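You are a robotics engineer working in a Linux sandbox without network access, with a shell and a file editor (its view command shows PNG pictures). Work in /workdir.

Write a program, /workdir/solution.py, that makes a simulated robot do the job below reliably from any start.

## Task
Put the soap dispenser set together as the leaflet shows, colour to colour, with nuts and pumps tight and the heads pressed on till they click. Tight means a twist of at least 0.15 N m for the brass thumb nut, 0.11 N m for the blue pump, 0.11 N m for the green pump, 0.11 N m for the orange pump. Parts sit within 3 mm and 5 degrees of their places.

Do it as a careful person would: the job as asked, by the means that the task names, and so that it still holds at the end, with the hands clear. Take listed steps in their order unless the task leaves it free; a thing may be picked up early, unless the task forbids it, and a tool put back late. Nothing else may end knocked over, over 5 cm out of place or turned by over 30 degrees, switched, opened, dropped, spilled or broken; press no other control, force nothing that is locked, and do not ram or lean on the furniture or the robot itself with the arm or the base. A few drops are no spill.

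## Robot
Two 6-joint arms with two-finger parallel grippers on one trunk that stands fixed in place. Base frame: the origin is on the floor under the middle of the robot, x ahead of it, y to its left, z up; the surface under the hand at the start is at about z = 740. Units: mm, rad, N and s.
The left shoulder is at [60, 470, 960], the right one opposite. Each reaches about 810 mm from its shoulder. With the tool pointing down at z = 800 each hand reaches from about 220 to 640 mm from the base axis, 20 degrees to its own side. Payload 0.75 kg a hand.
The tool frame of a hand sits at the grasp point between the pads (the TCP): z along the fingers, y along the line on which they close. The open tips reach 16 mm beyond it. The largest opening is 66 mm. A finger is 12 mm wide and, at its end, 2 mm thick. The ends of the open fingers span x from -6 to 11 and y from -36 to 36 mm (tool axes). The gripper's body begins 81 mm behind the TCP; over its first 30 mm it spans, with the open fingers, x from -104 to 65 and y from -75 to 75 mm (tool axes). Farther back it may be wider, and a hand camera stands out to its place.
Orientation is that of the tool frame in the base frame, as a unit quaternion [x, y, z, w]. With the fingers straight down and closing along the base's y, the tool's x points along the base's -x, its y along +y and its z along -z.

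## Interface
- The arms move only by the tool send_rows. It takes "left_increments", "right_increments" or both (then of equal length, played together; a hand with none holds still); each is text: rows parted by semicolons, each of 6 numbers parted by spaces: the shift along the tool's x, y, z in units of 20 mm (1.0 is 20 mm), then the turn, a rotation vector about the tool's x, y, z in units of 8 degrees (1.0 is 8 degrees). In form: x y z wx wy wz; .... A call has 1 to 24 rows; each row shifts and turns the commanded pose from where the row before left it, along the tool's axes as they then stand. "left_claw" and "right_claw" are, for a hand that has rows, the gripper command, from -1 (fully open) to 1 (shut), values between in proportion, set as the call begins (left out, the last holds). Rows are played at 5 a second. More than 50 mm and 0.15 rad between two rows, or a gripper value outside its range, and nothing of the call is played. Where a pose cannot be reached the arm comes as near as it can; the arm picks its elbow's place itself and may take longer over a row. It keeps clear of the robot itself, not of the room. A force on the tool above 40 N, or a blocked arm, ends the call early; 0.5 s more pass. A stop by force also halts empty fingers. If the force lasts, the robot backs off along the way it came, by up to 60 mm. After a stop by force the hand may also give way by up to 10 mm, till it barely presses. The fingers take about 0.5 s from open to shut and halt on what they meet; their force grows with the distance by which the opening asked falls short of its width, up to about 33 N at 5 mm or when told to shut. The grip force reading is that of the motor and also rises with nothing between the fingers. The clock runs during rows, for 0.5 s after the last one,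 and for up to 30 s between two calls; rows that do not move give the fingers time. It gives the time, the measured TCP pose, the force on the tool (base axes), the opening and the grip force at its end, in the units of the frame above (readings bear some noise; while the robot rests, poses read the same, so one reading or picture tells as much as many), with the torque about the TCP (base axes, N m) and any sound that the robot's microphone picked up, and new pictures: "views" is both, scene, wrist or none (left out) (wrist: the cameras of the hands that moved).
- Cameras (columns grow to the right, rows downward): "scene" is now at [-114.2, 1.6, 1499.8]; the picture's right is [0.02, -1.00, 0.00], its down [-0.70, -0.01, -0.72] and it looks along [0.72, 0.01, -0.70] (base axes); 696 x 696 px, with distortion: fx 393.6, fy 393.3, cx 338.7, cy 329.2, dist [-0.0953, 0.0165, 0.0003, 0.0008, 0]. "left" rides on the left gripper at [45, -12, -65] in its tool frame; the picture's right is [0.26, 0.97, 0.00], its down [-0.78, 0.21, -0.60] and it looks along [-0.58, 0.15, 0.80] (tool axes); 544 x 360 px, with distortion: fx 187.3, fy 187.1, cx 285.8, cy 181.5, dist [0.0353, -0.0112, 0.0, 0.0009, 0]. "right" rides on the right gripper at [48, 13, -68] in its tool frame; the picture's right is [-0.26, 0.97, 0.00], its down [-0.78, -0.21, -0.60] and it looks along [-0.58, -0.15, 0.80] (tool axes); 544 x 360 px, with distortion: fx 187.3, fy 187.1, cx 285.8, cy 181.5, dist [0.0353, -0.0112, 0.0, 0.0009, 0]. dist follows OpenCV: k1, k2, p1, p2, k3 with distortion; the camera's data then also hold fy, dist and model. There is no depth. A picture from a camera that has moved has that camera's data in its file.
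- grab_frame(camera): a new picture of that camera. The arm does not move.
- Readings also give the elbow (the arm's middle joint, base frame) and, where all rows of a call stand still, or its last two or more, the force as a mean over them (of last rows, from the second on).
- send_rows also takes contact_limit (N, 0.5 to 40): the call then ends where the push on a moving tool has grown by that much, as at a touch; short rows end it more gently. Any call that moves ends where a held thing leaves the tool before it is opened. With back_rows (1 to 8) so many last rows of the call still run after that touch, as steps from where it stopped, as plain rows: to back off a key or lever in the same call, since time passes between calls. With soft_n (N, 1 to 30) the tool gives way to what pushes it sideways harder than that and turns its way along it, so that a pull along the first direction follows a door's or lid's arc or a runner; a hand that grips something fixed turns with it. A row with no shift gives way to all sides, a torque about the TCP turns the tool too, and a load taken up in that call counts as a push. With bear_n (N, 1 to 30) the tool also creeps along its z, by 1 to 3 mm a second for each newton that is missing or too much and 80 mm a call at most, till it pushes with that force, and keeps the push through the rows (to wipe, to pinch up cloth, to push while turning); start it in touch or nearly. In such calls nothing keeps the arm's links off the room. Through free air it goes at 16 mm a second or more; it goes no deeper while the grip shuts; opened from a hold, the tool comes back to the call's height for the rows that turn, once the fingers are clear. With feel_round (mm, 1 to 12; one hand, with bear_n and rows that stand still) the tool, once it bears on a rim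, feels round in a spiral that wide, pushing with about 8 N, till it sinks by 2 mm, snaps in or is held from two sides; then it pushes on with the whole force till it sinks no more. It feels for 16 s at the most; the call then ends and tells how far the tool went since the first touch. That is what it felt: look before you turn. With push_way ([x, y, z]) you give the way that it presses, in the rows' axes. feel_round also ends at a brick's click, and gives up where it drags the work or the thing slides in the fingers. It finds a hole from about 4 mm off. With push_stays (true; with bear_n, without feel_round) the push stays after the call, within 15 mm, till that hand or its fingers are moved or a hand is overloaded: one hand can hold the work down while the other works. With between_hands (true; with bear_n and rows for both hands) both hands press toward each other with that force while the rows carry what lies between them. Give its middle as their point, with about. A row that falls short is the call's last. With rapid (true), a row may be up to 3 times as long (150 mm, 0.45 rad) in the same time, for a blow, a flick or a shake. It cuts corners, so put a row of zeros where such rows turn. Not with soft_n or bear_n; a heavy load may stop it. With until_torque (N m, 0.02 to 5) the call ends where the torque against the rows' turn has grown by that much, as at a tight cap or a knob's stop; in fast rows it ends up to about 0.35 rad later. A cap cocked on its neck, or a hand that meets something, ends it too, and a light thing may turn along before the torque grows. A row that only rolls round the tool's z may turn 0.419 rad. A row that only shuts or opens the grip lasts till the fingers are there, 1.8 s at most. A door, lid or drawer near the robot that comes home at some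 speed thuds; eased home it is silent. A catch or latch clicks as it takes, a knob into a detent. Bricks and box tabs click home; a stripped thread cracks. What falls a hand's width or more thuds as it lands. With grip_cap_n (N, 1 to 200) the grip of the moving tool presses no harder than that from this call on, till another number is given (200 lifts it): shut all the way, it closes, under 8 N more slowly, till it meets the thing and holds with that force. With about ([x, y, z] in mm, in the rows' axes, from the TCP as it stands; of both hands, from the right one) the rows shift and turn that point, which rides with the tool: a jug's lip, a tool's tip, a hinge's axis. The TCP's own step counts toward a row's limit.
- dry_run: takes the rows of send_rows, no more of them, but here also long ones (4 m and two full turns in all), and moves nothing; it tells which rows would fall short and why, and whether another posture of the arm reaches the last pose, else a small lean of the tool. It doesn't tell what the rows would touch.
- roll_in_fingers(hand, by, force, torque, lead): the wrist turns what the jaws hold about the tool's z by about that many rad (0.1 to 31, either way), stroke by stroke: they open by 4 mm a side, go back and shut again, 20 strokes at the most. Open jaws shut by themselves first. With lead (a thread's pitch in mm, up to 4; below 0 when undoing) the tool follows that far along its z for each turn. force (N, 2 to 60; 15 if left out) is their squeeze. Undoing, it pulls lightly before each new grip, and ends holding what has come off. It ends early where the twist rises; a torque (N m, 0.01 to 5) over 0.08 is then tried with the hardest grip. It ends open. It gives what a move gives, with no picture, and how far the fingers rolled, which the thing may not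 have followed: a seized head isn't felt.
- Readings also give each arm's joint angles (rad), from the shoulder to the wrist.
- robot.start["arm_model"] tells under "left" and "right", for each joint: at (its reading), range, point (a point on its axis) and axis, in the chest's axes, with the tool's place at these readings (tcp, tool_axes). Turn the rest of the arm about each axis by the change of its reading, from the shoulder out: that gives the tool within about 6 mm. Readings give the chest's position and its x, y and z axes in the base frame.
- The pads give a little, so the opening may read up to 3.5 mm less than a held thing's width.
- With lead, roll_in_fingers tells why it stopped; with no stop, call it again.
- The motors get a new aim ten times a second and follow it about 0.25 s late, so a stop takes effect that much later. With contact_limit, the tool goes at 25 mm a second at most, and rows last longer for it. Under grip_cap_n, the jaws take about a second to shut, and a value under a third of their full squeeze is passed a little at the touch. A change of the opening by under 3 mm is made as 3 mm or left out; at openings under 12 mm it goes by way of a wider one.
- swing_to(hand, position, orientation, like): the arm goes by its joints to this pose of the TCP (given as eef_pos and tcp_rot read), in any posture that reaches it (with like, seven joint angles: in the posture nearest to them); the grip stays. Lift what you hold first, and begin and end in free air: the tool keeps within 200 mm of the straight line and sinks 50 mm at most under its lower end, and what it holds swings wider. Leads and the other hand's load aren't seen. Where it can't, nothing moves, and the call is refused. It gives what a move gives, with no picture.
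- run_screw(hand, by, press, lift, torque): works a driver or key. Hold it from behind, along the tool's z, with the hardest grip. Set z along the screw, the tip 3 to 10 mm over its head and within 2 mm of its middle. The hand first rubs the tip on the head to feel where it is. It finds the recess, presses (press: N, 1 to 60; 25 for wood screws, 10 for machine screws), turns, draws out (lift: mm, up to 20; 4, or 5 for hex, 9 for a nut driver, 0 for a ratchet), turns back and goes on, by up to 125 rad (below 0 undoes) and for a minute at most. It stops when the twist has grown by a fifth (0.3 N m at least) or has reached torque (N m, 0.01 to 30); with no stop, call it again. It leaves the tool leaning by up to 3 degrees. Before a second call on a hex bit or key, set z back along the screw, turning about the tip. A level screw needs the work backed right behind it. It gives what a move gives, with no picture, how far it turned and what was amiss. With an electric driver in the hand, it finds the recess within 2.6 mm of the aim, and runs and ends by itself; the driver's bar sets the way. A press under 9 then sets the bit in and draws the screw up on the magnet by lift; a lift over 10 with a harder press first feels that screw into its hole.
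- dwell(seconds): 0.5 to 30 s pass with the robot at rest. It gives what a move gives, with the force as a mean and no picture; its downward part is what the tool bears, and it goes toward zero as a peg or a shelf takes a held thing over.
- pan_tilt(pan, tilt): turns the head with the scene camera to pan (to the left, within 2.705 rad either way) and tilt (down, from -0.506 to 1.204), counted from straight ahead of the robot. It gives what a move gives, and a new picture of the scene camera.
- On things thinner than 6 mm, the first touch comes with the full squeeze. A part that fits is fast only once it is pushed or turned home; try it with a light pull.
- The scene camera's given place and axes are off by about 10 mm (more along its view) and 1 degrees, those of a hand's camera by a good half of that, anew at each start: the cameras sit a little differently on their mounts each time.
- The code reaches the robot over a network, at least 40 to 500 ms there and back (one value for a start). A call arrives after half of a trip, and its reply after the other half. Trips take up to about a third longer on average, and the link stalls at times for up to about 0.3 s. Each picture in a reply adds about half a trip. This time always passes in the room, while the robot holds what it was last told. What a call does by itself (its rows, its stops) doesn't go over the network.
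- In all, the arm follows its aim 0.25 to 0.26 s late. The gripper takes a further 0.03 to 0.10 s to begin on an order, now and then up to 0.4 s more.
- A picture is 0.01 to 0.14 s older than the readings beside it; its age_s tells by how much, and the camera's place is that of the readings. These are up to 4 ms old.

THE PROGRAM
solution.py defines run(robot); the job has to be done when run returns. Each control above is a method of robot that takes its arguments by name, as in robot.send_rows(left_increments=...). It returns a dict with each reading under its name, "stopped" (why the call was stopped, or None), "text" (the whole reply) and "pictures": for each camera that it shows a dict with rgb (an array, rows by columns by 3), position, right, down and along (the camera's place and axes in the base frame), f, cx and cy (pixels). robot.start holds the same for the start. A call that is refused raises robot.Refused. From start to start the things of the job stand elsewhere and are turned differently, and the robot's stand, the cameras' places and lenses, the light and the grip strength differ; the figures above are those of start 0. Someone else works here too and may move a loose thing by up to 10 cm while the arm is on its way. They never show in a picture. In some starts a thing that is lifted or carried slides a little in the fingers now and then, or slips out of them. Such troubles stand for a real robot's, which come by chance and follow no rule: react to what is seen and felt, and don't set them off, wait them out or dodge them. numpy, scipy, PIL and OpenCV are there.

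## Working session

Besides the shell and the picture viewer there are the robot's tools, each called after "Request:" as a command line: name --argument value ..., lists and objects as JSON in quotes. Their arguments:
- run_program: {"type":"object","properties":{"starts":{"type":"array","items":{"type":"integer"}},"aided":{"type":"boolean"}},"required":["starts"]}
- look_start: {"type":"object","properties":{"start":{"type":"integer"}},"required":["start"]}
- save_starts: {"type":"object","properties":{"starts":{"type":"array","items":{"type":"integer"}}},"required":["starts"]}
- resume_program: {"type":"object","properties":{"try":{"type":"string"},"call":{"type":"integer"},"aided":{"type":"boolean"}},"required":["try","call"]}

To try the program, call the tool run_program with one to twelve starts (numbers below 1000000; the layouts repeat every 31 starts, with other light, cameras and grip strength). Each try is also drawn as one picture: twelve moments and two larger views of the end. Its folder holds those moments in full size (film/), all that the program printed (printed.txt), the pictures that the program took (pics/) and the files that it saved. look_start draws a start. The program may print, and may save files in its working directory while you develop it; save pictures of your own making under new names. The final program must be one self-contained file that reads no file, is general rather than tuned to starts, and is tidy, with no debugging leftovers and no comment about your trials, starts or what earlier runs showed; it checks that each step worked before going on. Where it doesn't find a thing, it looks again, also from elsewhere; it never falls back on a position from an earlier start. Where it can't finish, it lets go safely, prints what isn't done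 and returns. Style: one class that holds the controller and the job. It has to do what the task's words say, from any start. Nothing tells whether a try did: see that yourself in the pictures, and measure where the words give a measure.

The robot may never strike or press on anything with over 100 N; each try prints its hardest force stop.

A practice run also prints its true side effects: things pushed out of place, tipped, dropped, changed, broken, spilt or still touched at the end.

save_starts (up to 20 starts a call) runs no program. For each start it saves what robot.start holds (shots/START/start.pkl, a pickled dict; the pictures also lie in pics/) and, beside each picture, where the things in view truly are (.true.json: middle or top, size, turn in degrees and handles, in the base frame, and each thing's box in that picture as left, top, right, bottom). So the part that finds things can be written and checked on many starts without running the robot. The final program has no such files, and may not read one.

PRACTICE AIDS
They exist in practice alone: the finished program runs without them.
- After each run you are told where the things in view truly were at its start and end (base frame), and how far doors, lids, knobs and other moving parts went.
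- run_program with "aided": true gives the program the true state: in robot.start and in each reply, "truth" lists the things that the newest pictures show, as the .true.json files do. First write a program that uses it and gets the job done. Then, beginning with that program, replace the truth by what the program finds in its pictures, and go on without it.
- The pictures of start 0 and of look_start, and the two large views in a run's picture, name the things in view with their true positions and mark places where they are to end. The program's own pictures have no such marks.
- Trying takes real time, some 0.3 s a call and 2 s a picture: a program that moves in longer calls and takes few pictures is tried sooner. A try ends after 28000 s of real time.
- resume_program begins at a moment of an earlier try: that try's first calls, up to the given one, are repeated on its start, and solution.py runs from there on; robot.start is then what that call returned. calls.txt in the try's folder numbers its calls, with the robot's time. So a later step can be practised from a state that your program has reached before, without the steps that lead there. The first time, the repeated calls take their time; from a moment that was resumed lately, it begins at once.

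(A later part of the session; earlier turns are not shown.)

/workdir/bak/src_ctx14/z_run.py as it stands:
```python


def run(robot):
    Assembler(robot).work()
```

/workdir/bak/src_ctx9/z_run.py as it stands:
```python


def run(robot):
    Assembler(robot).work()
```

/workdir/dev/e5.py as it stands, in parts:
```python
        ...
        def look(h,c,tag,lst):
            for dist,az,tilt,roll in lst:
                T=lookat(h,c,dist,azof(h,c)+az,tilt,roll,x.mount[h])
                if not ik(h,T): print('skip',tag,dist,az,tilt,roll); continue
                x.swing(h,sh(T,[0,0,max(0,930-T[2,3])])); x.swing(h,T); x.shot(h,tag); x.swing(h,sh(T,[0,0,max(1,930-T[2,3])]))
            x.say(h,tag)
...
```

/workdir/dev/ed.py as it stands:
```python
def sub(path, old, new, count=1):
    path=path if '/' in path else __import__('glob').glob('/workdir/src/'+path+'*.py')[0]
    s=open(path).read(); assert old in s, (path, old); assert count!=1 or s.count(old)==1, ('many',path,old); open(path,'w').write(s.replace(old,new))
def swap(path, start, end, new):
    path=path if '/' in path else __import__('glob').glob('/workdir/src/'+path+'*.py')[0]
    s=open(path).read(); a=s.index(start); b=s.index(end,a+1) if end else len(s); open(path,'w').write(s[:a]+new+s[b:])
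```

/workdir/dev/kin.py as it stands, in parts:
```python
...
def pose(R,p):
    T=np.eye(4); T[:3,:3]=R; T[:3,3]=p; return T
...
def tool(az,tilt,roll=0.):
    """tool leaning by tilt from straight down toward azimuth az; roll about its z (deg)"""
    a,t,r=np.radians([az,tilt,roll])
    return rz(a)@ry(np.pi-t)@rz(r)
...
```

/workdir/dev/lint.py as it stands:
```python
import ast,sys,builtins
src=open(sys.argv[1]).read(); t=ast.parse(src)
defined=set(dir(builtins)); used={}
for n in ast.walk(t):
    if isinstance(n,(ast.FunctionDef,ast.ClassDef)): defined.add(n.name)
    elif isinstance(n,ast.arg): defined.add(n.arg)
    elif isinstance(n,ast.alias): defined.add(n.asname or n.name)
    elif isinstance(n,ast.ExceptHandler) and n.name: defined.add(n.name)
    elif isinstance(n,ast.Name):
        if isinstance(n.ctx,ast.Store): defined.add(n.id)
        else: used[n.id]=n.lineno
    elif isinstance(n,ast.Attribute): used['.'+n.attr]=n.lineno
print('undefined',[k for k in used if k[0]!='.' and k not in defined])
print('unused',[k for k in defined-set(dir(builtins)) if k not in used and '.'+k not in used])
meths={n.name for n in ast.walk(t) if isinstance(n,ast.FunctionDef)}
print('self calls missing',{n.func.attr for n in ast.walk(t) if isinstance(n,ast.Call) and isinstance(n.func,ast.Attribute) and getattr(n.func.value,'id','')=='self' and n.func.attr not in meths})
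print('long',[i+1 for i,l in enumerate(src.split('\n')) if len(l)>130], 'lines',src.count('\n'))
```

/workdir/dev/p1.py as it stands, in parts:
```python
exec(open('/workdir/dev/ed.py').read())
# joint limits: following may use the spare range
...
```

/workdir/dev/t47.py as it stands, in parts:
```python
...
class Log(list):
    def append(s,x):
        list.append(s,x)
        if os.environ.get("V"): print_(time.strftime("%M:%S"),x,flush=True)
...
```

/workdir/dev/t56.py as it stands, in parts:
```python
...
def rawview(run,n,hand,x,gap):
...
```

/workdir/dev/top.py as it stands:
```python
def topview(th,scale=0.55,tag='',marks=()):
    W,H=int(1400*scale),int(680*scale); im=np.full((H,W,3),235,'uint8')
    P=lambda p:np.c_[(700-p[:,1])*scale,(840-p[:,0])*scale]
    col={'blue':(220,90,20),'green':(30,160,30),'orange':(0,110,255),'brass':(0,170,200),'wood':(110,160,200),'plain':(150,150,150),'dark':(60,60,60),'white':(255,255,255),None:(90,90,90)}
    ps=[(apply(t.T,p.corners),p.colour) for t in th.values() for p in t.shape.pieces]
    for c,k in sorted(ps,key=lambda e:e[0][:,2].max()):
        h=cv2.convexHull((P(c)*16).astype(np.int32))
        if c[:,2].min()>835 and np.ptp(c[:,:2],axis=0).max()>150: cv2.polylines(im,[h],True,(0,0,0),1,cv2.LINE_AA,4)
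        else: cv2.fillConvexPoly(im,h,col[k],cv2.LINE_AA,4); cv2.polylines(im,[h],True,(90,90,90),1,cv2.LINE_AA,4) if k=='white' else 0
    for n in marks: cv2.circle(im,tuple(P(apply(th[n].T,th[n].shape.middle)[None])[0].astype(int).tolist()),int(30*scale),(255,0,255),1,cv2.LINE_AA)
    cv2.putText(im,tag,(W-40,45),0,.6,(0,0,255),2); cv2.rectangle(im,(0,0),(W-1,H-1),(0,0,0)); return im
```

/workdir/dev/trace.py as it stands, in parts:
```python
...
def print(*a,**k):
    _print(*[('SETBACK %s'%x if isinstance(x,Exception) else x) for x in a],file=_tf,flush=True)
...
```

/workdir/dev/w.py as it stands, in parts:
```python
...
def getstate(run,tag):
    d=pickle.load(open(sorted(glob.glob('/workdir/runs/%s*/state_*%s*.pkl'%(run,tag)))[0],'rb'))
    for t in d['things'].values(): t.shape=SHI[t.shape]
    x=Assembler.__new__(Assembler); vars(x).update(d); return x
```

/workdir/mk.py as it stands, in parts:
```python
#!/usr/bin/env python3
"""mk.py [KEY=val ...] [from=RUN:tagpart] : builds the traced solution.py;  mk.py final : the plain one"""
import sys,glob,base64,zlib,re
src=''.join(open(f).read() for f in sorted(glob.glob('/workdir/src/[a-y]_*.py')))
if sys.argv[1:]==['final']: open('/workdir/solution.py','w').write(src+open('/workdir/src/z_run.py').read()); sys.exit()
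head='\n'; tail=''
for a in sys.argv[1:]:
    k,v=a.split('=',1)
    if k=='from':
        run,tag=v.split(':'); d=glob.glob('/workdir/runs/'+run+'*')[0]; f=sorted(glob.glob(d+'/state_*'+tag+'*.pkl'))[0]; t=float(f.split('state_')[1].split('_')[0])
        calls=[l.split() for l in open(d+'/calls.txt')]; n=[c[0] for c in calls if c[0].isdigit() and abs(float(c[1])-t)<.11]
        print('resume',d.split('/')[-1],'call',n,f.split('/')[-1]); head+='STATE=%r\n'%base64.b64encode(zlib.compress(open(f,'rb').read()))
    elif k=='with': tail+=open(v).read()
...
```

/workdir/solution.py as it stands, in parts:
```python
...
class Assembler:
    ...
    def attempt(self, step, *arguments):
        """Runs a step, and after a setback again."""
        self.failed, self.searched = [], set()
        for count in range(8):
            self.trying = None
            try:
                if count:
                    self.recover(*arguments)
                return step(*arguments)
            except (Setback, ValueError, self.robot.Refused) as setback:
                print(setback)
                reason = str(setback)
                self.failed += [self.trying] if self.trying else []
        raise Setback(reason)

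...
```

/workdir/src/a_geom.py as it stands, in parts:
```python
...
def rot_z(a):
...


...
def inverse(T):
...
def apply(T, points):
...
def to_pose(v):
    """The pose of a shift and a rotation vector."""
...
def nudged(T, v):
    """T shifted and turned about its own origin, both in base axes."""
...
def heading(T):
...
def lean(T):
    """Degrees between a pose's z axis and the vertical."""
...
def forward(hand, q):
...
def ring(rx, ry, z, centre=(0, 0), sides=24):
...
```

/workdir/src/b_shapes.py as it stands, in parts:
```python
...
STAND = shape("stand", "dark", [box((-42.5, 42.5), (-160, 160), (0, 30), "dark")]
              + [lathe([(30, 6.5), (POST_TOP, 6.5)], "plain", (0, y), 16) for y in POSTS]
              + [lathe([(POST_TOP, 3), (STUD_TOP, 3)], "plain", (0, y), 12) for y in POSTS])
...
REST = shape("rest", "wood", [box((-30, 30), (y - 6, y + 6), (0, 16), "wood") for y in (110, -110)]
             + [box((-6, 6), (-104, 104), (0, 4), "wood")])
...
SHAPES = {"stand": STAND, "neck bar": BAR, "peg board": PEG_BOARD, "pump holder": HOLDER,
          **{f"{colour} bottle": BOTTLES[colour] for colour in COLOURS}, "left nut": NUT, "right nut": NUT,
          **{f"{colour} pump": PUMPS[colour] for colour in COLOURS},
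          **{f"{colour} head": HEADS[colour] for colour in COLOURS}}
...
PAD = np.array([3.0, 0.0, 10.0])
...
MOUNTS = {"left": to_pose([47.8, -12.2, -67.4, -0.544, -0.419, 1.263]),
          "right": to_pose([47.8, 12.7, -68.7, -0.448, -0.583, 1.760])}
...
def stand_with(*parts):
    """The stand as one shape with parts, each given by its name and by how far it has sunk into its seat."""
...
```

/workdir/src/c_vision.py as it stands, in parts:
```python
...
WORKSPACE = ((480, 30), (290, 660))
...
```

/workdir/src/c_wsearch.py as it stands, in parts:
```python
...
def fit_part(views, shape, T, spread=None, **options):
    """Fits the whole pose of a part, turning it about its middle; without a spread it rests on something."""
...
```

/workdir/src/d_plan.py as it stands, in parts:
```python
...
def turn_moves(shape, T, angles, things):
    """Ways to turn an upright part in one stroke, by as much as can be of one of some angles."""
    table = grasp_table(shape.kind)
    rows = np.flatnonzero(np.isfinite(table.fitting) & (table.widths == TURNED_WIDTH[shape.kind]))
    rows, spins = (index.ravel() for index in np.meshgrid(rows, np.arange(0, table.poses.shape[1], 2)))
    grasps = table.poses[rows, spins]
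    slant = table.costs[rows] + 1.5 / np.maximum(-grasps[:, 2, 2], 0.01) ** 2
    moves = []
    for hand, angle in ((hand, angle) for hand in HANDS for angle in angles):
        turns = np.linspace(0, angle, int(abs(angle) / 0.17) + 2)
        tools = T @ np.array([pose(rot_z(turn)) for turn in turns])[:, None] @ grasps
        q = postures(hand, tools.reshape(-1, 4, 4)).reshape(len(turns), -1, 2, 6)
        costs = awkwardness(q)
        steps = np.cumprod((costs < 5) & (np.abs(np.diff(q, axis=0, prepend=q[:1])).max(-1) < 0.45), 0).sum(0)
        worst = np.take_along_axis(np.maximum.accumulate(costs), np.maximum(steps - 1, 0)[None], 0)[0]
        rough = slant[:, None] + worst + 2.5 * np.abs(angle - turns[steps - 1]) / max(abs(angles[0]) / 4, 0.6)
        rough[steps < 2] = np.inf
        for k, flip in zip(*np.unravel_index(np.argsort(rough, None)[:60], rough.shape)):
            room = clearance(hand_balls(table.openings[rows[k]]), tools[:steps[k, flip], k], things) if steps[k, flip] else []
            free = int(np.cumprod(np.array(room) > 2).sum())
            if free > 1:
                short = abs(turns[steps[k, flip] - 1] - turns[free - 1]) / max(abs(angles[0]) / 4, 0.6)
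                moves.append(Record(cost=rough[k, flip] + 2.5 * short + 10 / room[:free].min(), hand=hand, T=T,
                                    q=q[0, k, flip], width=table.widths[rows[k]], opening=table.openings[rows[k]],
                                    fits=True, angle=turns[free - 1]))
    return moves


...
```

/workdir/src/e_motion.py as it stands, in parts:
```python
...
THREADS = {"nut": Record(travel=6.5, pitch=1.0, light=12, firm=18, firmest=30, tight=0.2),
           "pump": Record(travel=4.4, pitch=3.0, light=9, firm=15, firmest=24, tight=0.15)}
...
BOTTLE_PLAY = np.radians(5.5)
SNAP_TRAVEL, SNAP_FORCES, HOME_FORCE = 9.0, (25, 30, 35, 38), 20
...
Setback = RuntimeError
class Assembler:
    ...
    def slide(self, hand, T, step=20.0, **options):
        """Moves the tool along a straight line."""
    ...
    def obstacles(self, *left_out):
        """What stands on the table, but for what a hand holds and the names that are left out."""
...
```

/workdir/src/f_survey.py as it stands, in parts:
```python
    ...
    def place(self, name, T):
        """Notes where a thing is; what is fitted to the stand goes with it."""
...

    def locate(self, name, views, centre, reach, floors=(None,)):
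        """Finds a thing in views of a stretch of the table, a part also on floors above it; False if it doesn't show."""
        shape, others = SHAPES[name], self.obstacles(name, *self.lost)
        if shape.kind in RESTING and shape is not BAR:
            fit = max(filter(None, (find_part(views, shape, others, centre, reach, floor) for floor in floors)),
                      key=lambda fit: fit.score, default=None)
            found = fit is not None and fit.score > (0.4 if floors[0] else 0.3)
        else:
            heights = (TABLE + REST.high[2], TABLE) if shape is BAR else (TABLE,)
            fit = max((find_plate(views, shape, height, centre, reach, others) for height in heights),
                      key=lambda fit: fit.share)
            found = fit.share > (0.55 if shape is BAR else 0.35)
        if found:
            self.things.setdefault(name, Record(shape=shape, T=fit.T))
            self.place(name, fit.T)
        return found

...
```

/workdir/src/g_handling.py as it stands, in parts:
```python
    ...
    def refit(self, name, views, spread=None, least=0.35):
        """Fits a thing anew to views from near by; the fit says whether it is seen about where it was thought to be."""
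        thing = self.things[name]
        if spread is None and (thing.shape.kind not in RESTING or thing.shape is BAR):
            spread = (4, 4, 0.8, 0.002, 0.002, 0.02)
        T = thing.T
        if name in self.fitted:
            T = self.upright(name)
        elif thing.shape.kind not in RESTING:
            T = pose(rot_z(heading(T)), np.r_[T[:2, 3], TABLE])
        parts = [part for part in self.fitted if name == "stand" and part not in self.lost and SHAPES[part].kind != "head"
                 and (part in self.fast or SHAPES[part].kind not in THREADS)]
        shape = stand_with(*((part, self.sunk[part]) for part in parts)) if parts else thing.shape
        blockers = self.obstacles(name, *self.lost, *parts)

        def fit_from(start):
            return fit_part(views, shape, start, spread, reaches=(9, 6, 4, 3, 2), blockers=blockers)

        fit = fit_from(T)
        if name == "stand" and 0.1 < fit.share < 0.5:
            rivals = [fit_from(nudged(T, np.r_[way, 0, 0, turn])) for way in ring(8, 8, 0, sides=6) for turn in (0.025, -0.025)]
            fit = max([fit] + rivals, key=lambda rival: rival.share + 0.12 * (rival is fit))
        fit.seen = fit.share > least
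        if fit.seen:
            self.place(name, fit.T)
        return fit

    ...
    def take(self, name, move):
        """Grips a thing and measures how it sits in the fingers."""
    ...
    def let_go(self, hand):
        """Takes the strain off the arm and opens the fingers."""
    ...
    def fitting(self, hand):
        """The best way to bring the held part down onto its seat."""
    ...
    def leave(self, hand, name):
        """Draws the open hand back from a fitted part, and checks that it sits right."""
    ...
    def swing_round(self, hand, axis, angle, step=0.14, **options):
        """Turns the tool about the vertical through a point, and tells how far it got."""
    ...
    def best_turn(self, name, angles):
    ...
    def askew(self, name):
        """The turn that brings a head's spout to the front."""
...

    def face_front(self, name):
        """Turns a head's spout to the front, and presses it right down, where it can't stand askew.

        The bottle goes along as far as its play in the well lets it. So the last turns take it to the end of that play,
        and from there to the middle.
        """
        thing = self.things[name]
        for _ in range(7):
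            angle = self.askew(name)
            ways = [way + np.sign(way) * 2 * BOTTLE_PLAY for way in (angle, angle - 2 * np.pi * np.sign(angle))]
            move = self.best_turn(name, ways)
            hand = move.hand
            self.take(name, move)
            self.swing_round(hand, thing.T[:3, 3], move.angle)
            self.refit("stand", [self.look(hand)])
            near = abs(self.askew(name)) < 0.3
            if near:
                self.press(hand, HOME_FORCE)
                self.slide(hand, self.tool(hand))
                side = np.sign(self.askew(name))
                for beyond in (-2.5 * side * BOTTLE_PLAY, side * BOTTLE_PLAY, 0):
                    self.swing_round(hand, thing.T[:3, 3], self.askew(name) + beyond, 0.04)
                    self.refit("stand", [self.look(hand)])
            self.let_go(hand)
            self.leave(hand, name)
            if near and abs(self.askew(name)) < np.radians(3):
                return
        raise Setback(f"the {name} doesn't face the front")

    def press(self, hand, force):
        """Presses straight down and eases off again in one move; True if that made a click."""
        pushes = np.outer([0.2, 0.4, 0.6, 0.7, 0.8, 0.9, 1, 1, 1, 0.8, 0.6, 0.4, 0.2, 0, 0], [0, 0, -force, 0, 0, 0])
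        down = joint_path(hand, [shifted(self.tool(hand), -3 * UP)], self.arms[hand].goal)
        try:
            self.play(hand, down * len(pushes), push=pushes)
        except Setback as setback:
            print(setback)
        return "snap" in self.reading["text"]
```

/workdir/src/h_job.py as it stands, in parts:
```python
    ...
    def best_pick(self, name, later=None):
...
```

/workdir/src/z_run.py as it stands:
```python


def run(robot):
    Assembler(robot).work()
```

```bash
cd /workdir && python - <<'E'
exec(open('dev/ed.py').read())
swap('g','''        parts = [part for part in self.fitted if name == "stand" and part not in self.lost''','''        fit.seen = fit.share > least''','''        shape, blockers = self.looks_of(name)

        def fit_from(start):
            return fit_part(views, shape, start, spread, reaches=(9, 6, 4, 3, 2), blockers=blockers)

        fit, nudges, bonus = fit_from(T), [], 0.03
        if name == "stand" and 0.1 < fit.share < 0.5:
            nudges, bonus = [np.r_[way, 0, 0, turn] for way in ring(8, 8, 0, sides=6) for turn in (0.025, -0.025)], 0.12
        elif shape.kind == "head" and name in self.fitted:
            nudges = [np.r_[np.zeros(5), turn] for turn in (0.11, -0.11)]
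        fit = max([fit] + [fit_from(nudged(T, nudge)) for nudge in nudges], key=lambda rival: rival.share + bonus * (rival is fit))
''')
sub('f','''    def locate(self, name, views, centre, reach, floors=(None,)):''','''    def looks_of(self, name):
        """The shape in which a thing shows, the stand with what is fixed on it, and the things that may hide it."""
        parts = [part for part in self.fitted if name == "stand" and part not in self.lost and SHAPES[part].kind != "head"
                 and (part in self.fast or SHAPES[part].kind not in THREADS)]
        shape = stand_with(*((part, self.sunk[part]) for part in parts)) if parts else SHAPES.get(name, REST)
        return shape, self.obstacles(name, *self.lost, *parts)

    def locate(self, name, views, centre, reach, floors=(None,)):''')
sub('f','''        shape, others = SHAPES[name], self.obstacles(name, *self.lost)
''','''        shape, others = self.looks_of(name)
''')
sub('f','Record(shape=shape, T=fit.T))\n            self.place','Record(shape=SHAPES[name], T=fit.T))\n            self.place')
E
cat > dev/t58.py <<'E'
exec(open('/workdir/dev/t56.py').read())
x=getstate('072_start185','03024')
V=[rawview('072_start185',n,'left',x,66)[0] for n in(1533,1535,1537,1539,1541)]+[rawview('072_start185',n,'right',x,66)[0] for n in(1546,1548,1550,1552,1554)]
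W=V+[rawview('072_start185',n,'left',x,66)[0] for n in(1558,1560,1562,1565,1567,1569,1571,1573,1575,1577,1579)]+[rawview('072_start185',n,'right',x,66)[0] for n in(1583,1585,1587,1591,1593,1595,1597,1600,1602,1604,1606)]
T0=pose(rot_z(np.radians(3)),(479,-54,740)); x.lost={'stand'}
_fp=find_plate
def find_plate(*a):
    f=_fp(*a); print('  %.2f'%f.share,end=' '); return f
for d in([25,0,0,0,0,.1],[0,-25,0,0,0,0],[-20,0,0,0,0,0]):
  for vs,area in((V,None),(W,WORKSPACE)):
    x.place('stand',nudged(T0,np.array(d))); c=apply(x.things['stand'].T,STAND.middle)[:2]; t=time.time(); ok=x.locate('stand',vs,*(area or (c,(130,130)))); T=x.things['stand'].T; print(d,ok,T[:3,3],np.degrees(heading(T)),time.time()-t)
E
export OMP_NUM_THREADS=1 OPENBLAS_NUM_THREADS=1; python dev/t58.py; grep -n 'refit(' src/*.py | cut -c1-150
```

```text
  0.67 [25, 0, 0, 0, 0, 0.1] True [477.79 -55.42 740.95] 2.748847670459865 7.059729814529419
  0.64 [25, 0, 0, 0, 0, 0.1] True [477.86 -55.56 740.04] 2.721471728160001 9.291860342025757
  0.64 [0, -25, 0, 0, 0, 0] True [477.84 -55.37 740.94] 2.743503406516801 6.465275526046753
  0.61 [0, -25, 0, 0, 0, 0] True [477.85 -55.45 740.09] 2.716392480873009 8.621385335922241
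  0.66 [-20, 0, 0, 0, 0, 0] True [477.98 -55.46 740.35] 2.6357641881751652 6.7201478481292725
  0.64 [-20, 0, 0, 0, 0, 0] True [477.94 -55.56 740.05] 2.703303032585251 8.22048830986023
src/f_survey.py:167:        return bool(views) and self.refit(name, views, (5, 5, 8, 0.15, 0.15, 0.15), 0.55).seen
src/g_handling.py:3:    def refit(self, name, views, spread=None, least=0.35):
src/g_handling.py:37:            return self.refit(name, views)
src/g_handling.py:38:        stand, fit = self.refit("stand", views), self.refit(name, views, (2, 2, 2, 0.01, 0.01, 0.1))
src/g_handling.py:93:                self.refit(other, views, least=0.5)
src/g_handling.py:327:        self.refit("stand", views)
src/g_handling.py:328:        fit = self.refit(name, views, (2, 2, 4, 0.03, 0.03, 0.1), least)
src/g_handling.py:436:            self.refit("stand", [self.look(hand)])
src/g_handling.py:444:                    self.refit("stand", [self.look(hand)])
```

```bash
cd /workdir && python - <<'E'
exec(open('dev/ed.py').read())
sub('f','''        shape = stand_with(*((part, self.sunk[part]) for part in parts)) if parts else SHAPES.get(name, REST)
        return shape, self.obstacles(name, *self.lost, *parts)
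''','''        bare = SHAPES[name] if name in SHAPES else self.things[name].shape
        return (stand_with(*((part, self.sunk[part]) for part in parts)) if parts else bare,
                self.obstacles(name, *self.lost, *parts))
''')
sub('d','''    """Ways to turn an upright part in one stroke, by as much as can be of one of some angles."""
''','''    """Ways to turn an upright part in one stroke, by as much as can be of one of some angles.

    A head's spout doesn't show against its pump to a camera that is well in front of it.
    """
''')
sub('d','''    slant = table.costs[rows] + 1.5 / np.maximum(-grasps[:, 2, 2], 0.01) ** 2
''','''    in_front = np.maximum(grasps[:, 0] @ MOUNTS["left"][:, 3] - 58, 0) * (shape.kind == "head")
    slant = table.costs[rows] + 1.5 / np.maximum(-grasps[:, 2, 2], 0.01) ** 2 + in_front / 5
''')
swap('g','''    def face_front(self, name):''','''    def press(self, hand, force):''','''    def face_front(self, name):
        """Turns a head's spout to the front, and presses it right down, where it can't stand askew."""
        thing = self.things[name]
        for count in range(7):
            angle = self.askew(name)
            ways = [way + np.sign(way) * 2 * BOTTLE_PLAY for way in (angle, angle - 2 * np.pi * np.sign(angle))]
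            move = self.best_turn(name, ways)
            hand = move.hand
            self.take(name, move)
            self.swing_round(hand, thing.T[:3, 3], move.angle)
            self.refit("stand", [self.look(hand)])
            squared = abs(self.askew(name)) < 0.3
            if squared:
                self.press(hand, HOME_FORCE)
                squared = self.square_up(hand, name) or count > 2
            self.let_go(hand)
            self.leave(hand, name)
            if squared and abs(self.askew(name)) < np.radians(3):
                return
        raise Setback(f"the {name} doesn't face the front")

    def square_up(self, hand, name):
        """Gives a held head its last turns; False if the hand strayed in them, which makes the bottle bind.

        The bottle goes along as far as its play in the well lets it. So the turns take it to the end of that play,
        and from there to the middle.
        """
        self.slide(hand, self.tool(hand))
        side, places = np.sign(self.askew(name)), []
        for beyond in (-2.5 * side * BOTTLE_PLAY, side * BOTTLE_PLAY, 0):
            self.swing_round(hand, self.things[name].T[:3, 3], self.askew(name) + beyond, 0.04)
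            self.refit("stand", [self.look(hand)])
            places.append(apply(self.tool(hand), PAD)[:2])
        return np.linalg.norm(np.ptp(places, axis=0)) < 5.5

''')
E
cat > /tmp/a.py <<'E'
exec(open('/workdir/dev/w.py').read())
for run,tag,n in(('072_start185','fit_green_head','blue head'),('072_start185','fit_orange_head','green head'),('072_start177','end','orange head'),('072_start179','end','orange head'),('071_start171','end','blue head')):
    x=getstate(run,tag); x.failed=[]
    for a in(.2,-.2):
        m=x.best_turn(n,[a,a-2*np.pi*np.sign(a)]); T=forward(m.hand,m.q); print(run,n,m.hand,'%.1f'%m.cost,'tilt %.0f'%(180-lean(T)),apply(inverse(m.T),(T@MOUNTS[m.hand])[:3,3]).round(),m.q[2].round(2))
x=getstate('072_start185','02711'); n='orange head'; x.failed=[]
m=x.best_pick(n); print(m.hand,m.cost,m.width,m.fits)
for d in ([0,0,0,0,0,0],[.6,-1.1,-.3,.02,0,.02],[0,-1.2,1,.02,0,.03]):
    a=x.arms[m.hand]; a.held=n; a.grip=to_pose(np.array(d,float))@inverse(m.grasp); a.hold=Record(move=m,grip=a.grip,swell=None,unseen=0)
    f=x.fitting(m.hand); print(f.cost)
E
export OMP_NUM_THREADS=1 OPENBLAS_NUM_THREADS=1; python /tmp/a.py
```

```text
072_start185 blue head left 2.9 tilt 30 [ -0. -12. 106.] 1.13
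072_start185 blue head left 2.9 tilt 30 [ -0. -12. 106.] 1.13
072_start185 green head right 2.6 tilt 20 [-15.  13. 106.] 1.05
072_start185 green head right 2.9 tilt 30 [  1.  13. 108.] 1.22
072_start177 orange head right 3.8 tilt 40 [ 16.  13. 106.] 0.95
072_start177 orange head left 3.3 tilt 30 [ -2. -12. 106.] 1.03
072_start179 orange head left 2.6 tilt 20 [-16. -12. 105.] 1.1
072_start179 orange head left 2.6 tilt 20 [-16. -12. 105.] 1.1
071_start171 blue head right 3.9 tilt 30 [ -4.  12. 108.] 1.02
071_start171 blue head left 3.9 tilt 40 [ 13. -15. 105.] 1.01
right 10.29205443219306 6 True
3.3685210820364384
3.69988814150326
3.7388195947395677
```

```bash
cd /workdir && python - <<'E'
exec(open('dev/ed.py').read())
sub('h','except (Setback, ValueError, self.robot.Refused) as setback:','except (Setback, ValueError, LookupError, self.robot.Refused) as setback:')
E
./mk.py final && python dev/lint.py solution.py; python -m pycodestyle --version 2>&1 | head -1; python -m pyflakes --version 2>&1 | head -1; grep -n -B3 -A2 -E '^ *# ---' solution.py | cut -c1-100 | head -120; python - <<'E'
import re
L=open('/workdir/solution.py').read().split('\n')
for i,l in enumerate(L):
    if re.match(r'(def|class|@)',l) and not L[i-1].startswith('@') and (L[i-1] or L[i-2] or not L[i-3]): print('top',i+1,l[:60])
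    if re.match(r'    def ',l) and L[i-1] and not L[i-1].strip().startswith(('def','"""')): print('meth',i+1,l[:60])
    if l.rstrip()!=l: print('trail',i+1)
print(sum(len(l)>120 for l in L))
E
```

```text
undefined []
unused ['run', '__init__', '_']
self calls missing set()
long [1830] lines 2549
python3.13: No module named pycodestyle
python3.13: No module named pyflakes
20-from scipy.spatial import ConvexHull
21-from scipy.spatial.transform import Rotation
22-
23:# ---------------------------------------------------------------- geometry
24-
25-UP = np.array([0.0, 0.0, 1.0])
--
114-    return rot_z(azimuth) @ rot_y(np.pi - tilt) @ rot_z(roll)
115-
116-
117:# -------------------------------------------------------------- kinematics
118-
119-HANDS = ("left", "right")
--
206-    return path
207-
208-
209:# ------------------------------------------------------------ convex pieces
210-
211-def convex(points, colour):
--
279-    return hit
280-
281-
282:# ------------------------------------------------------ the set and the hand
283-
284-TABLE = 740.0
--
420-    return np.array(balls)
421-
422-
423:# ----------------------------------------------------------------- pictures
424-
425-# What sets a colour off from the table. Things of a plain colour may be lighter or darker than 
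--
875-                fit.score = fit.share * np.sqrt(fit.cover) * (0.85 if way else 1.0)
876-                fits.append(fit)
877-    return max(fits, key=lambda fit: fit.score, default=None)
878:# ----------------------------------------------------------------- planning
879-
880-# How far forward and up the hands must keep from the robot's deck, and from the columns of its 
--
1324-    return moves
1325-
1326-
1327:# --------------------------------------------------------------- the program
1328-
1329-STIFFNESS = np.array([72.0, 230, 260, 80, 90, 10.4])
--
1384-        self.trying, self.failed = None, []
1385-        self.floor = TABLE + 125
1386-
1387:    # ---- moving the arms
1388-
1389-    def read_joints(self, hand):
--
1595-        self.park(OTHER[hand])
1596-        self.swing_clear(hand, q)
1597-
1598:    # ---- finding the stand, calibrating and surveying
1599-
1600-    def find_stand(self):
--
1805-        self.area = ConvexHull([apply(thing.T, thing.shape.middle)[:2] for thing in self.obstac
1806-        self.floor = TABLE
1807-
1808:    # ---- taking things up and putting them down
1809-
1810-    def refit(self, name, views, spread=None, least=0.35):
--
1990-        self.withdraw(hand)
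1991-        self.search(name)
1992-
1993:    # ---- fitting the parts
1994-
1995-    def support_of(self, name):
--
2145-            raise Setback(f"the {name} doesn't seem to sit right")
2146-        self.things[name].T = self.upright(name)
2147-
2148:    # ---- turning and pressing
2149-
2150-    def swing_round(self, hand, axis, angle, step=0.14, **options):
--
2271-            print(setback)
2272-        return "snap" in self.reading["text"]
2273-
2274:    # ---- the job
2275-
2276-    def holder_of(self, name):
top 211 def convex(points, colour):
37
```

```bash
cd /workdir && tail -5 src/c_wsearch.py | cat -A | cut -c1-120 && head -5 src/d_plan.py && grep -n "fit_from(nudged" -B6 -A4 src/g_handling.py
```

```text
                              key=lambda fit: fit.share)$
                fit.cover = np.mean([overlap(view, *mask, shape, fit.T)[0] for view, mask in zip(near, near_masks)])$
                fit.score = fit.share * np.sqrt(fit.cover) * (0.85 if way else 1.0)$
                fits.append(fit)$
    return max(fits, key=lambda fit: fit.score, default=None)$
# ----------------------------------------------------------------- planning

# How far forward and up the hands must keep from the robot's deck, and from the columns of its shoulders.
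DECK, COLUMN, COLUMN_HALF_WIDTH = (172.0, 831.0), (160.0, 901.0), 49.0
PARKED = np.array([-0.2, -0.25, 1.6, 0.0, 1.4, 0.0])
17-
18-        fit, nudges, bonus = fit_from(T), [], 0.03
19-        if name == "stand" and 0.1 < fit.share < 0.5:
20-            nudges, bonus = [np.r_[way, 0, 0, turn] for way in ring(8, 8, 0, sides=6) for turn in (0.025, -0.025)], 0.12
21-        elif shape.kind == "head" and name in self.fitted:
22-            nudges = [np.r_[np.zeros(5), turn] for turn in (0.11, -0.11)]
23:        fit = max([fit] + [fit_from(nudged(T, nudge)) for nudge in nudges], key=lambda rival: rival.share + bonus * (rival is fit))
24-        fit.seen = fit.share > least
25-        if fit.seen:
26-            self.place(name, fit.T)
27-        return fit
```

```bash
cd /workdir && cat mk.py && python - <<'E'
exec(open('dev/ed.py').read())
sub('g','''        fit = max([fit] + [fit_from(nudged(T, nudge)) for nudge in nudges], key=lambda rival: rival.share + bonus * (rival is fit))
''','''        rivals = [fit] + [fit_from(nudged(T, nudge)) for nudge in nudges]
        fit = max(rivals, key=lambda rival: rival.share + bonus * (rival is rivals[0]))
''')
E
printf '\n\n' >> src/c_wsearch.py; for f in src/*; do echo $f; tail -c 30 $f | od -c | tail -3; done | head -60; ./mk.py final; python dev/lint.py solution.py
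```

```text
#!/usr/bin/env python3
"""mk.py [KEY=val ...] [from=RUN:tagpart] : builds the traced solution.py;  mk.py final : the plain one"""
import sys,glob,base64,zlib,re
src=''.join(open(f).read() for f in sorted(glob.glob('/workdir/src/[a-y]_*.py')))
if sys.argv[1:]==['final']: open('/workdir/solution.py','w').write(src+open('/workdir/src/z_run.py').read()); sys.exit()
head='\n'; tail=''
for a in sys.argv[1:]:
    k,v=a.split('=',1)
    if k=='from':
        run,tag=v.split(':'); d=glob.glob('/workdir/runs/'+run+'*')[0]; f=sorted(glob.glob(d+'/state_*'+tag+'*.pkl'))[0]; t=float(f.split('state_')[1].split('_')[0])
        calls=[l.split() for l in open(d+'/calls.txt')]; n=[c[0] for c in calls if c[0].isdigit() and abs(float(c[1])-t)<.11]
        print('resume',d.split('/')[-1],'call',n,f.split('/')[-1]); head+='STATE=%r\n'%base64.b64encode(zlib.compress(open(f,'rb').read()))
    elif k=='with': tail+=open(v).read()
    else: head+='%s=%s\n'%(k,v)
open('/workdir/solution.py','w').write(src+head+open('/workdir/dev/trace.py').read()+tail)
src/a_geom.py
0000000   t   e   r       <       l   i   m   i   t   )  \n            
0000020       r   e   t   u   r   n       h   i   t  \n  \n  \n
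0000036
src/b_shapes.py
0000000  \n                   r   e   t   u   r   n       n   p   .   a
0000020   r   r   a   y   (   b   a   l   l   s   )  \n  \n  \n
0000036
src/c_vision.py
0000000   b   e   s   t   .   s   h   a   r   e       >       0   .   4
0000020       e   l   s   e       u   s   u   a   l  \n  \n  \n
0000036
src/c_wsearch.py
0000000   t   :       f   i   t   .   s   c   o   r   e   ,       d   e
0000020   f   a   u   l   t   =   N   o   n   e   )  \n  \n  \n
0000036
src/d_plan.py
0000000   w   o   r   s   t   [   k   ]   )   ]  \n                   r
0000020   e   t   u   r   n       m   o   v   e   s  \n  \n  \n
0000036
src/e_motion.py
0000000                   s   e   l   f   .   s   w   i   n   g   _   c
0000020   l   e   a   r   (   h   a   n   d   ,       q   )  \n
0000036
src/f_survey.py
0000000   s  \n                                   s   e   l   f   .   f
0000020   l   o   o   r       =       T   A   B   L   E  \n  \n
0000036
src/g_handling.py
0000000   n   a   p   "       i   n       s   e   l   f   .   r   e   a
0000020   d   i   n   g   [   "   t   e   x   t   "   ]  \n  \n
0000036
src/h_job.py
0000000   e       "   T   h   e       s   e   t       i   s       p   u
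0000020   t       t   o   g   e   t   h   e   r   .   "   )  \n
0000036
src/z_run.py
0000000   :  \n                   A   s   s   e   m   b   l   e   r   (
0000020   r   o   b   o   t   )   .   w   o   r   k   (   )  \n
0000036
undefined []
unused ['run', '_', '__init__']
self calls missing set()
long [] lines 2552
```

```bash
cd /workdir && ./mk.py TRIES=6 && python -c "import ast;ast.parse(open('solution.py').read())" && cp -r src bak/src_ctx15 && python -c "print([(s,s%31) for s in (216,217,221,229,230,238,233,200)])"
```

```text
[(216, 30), (217, 0), (221, 4), (229, 12), (230, 13), (238, 21), (233, 16), (200, 14)]
```

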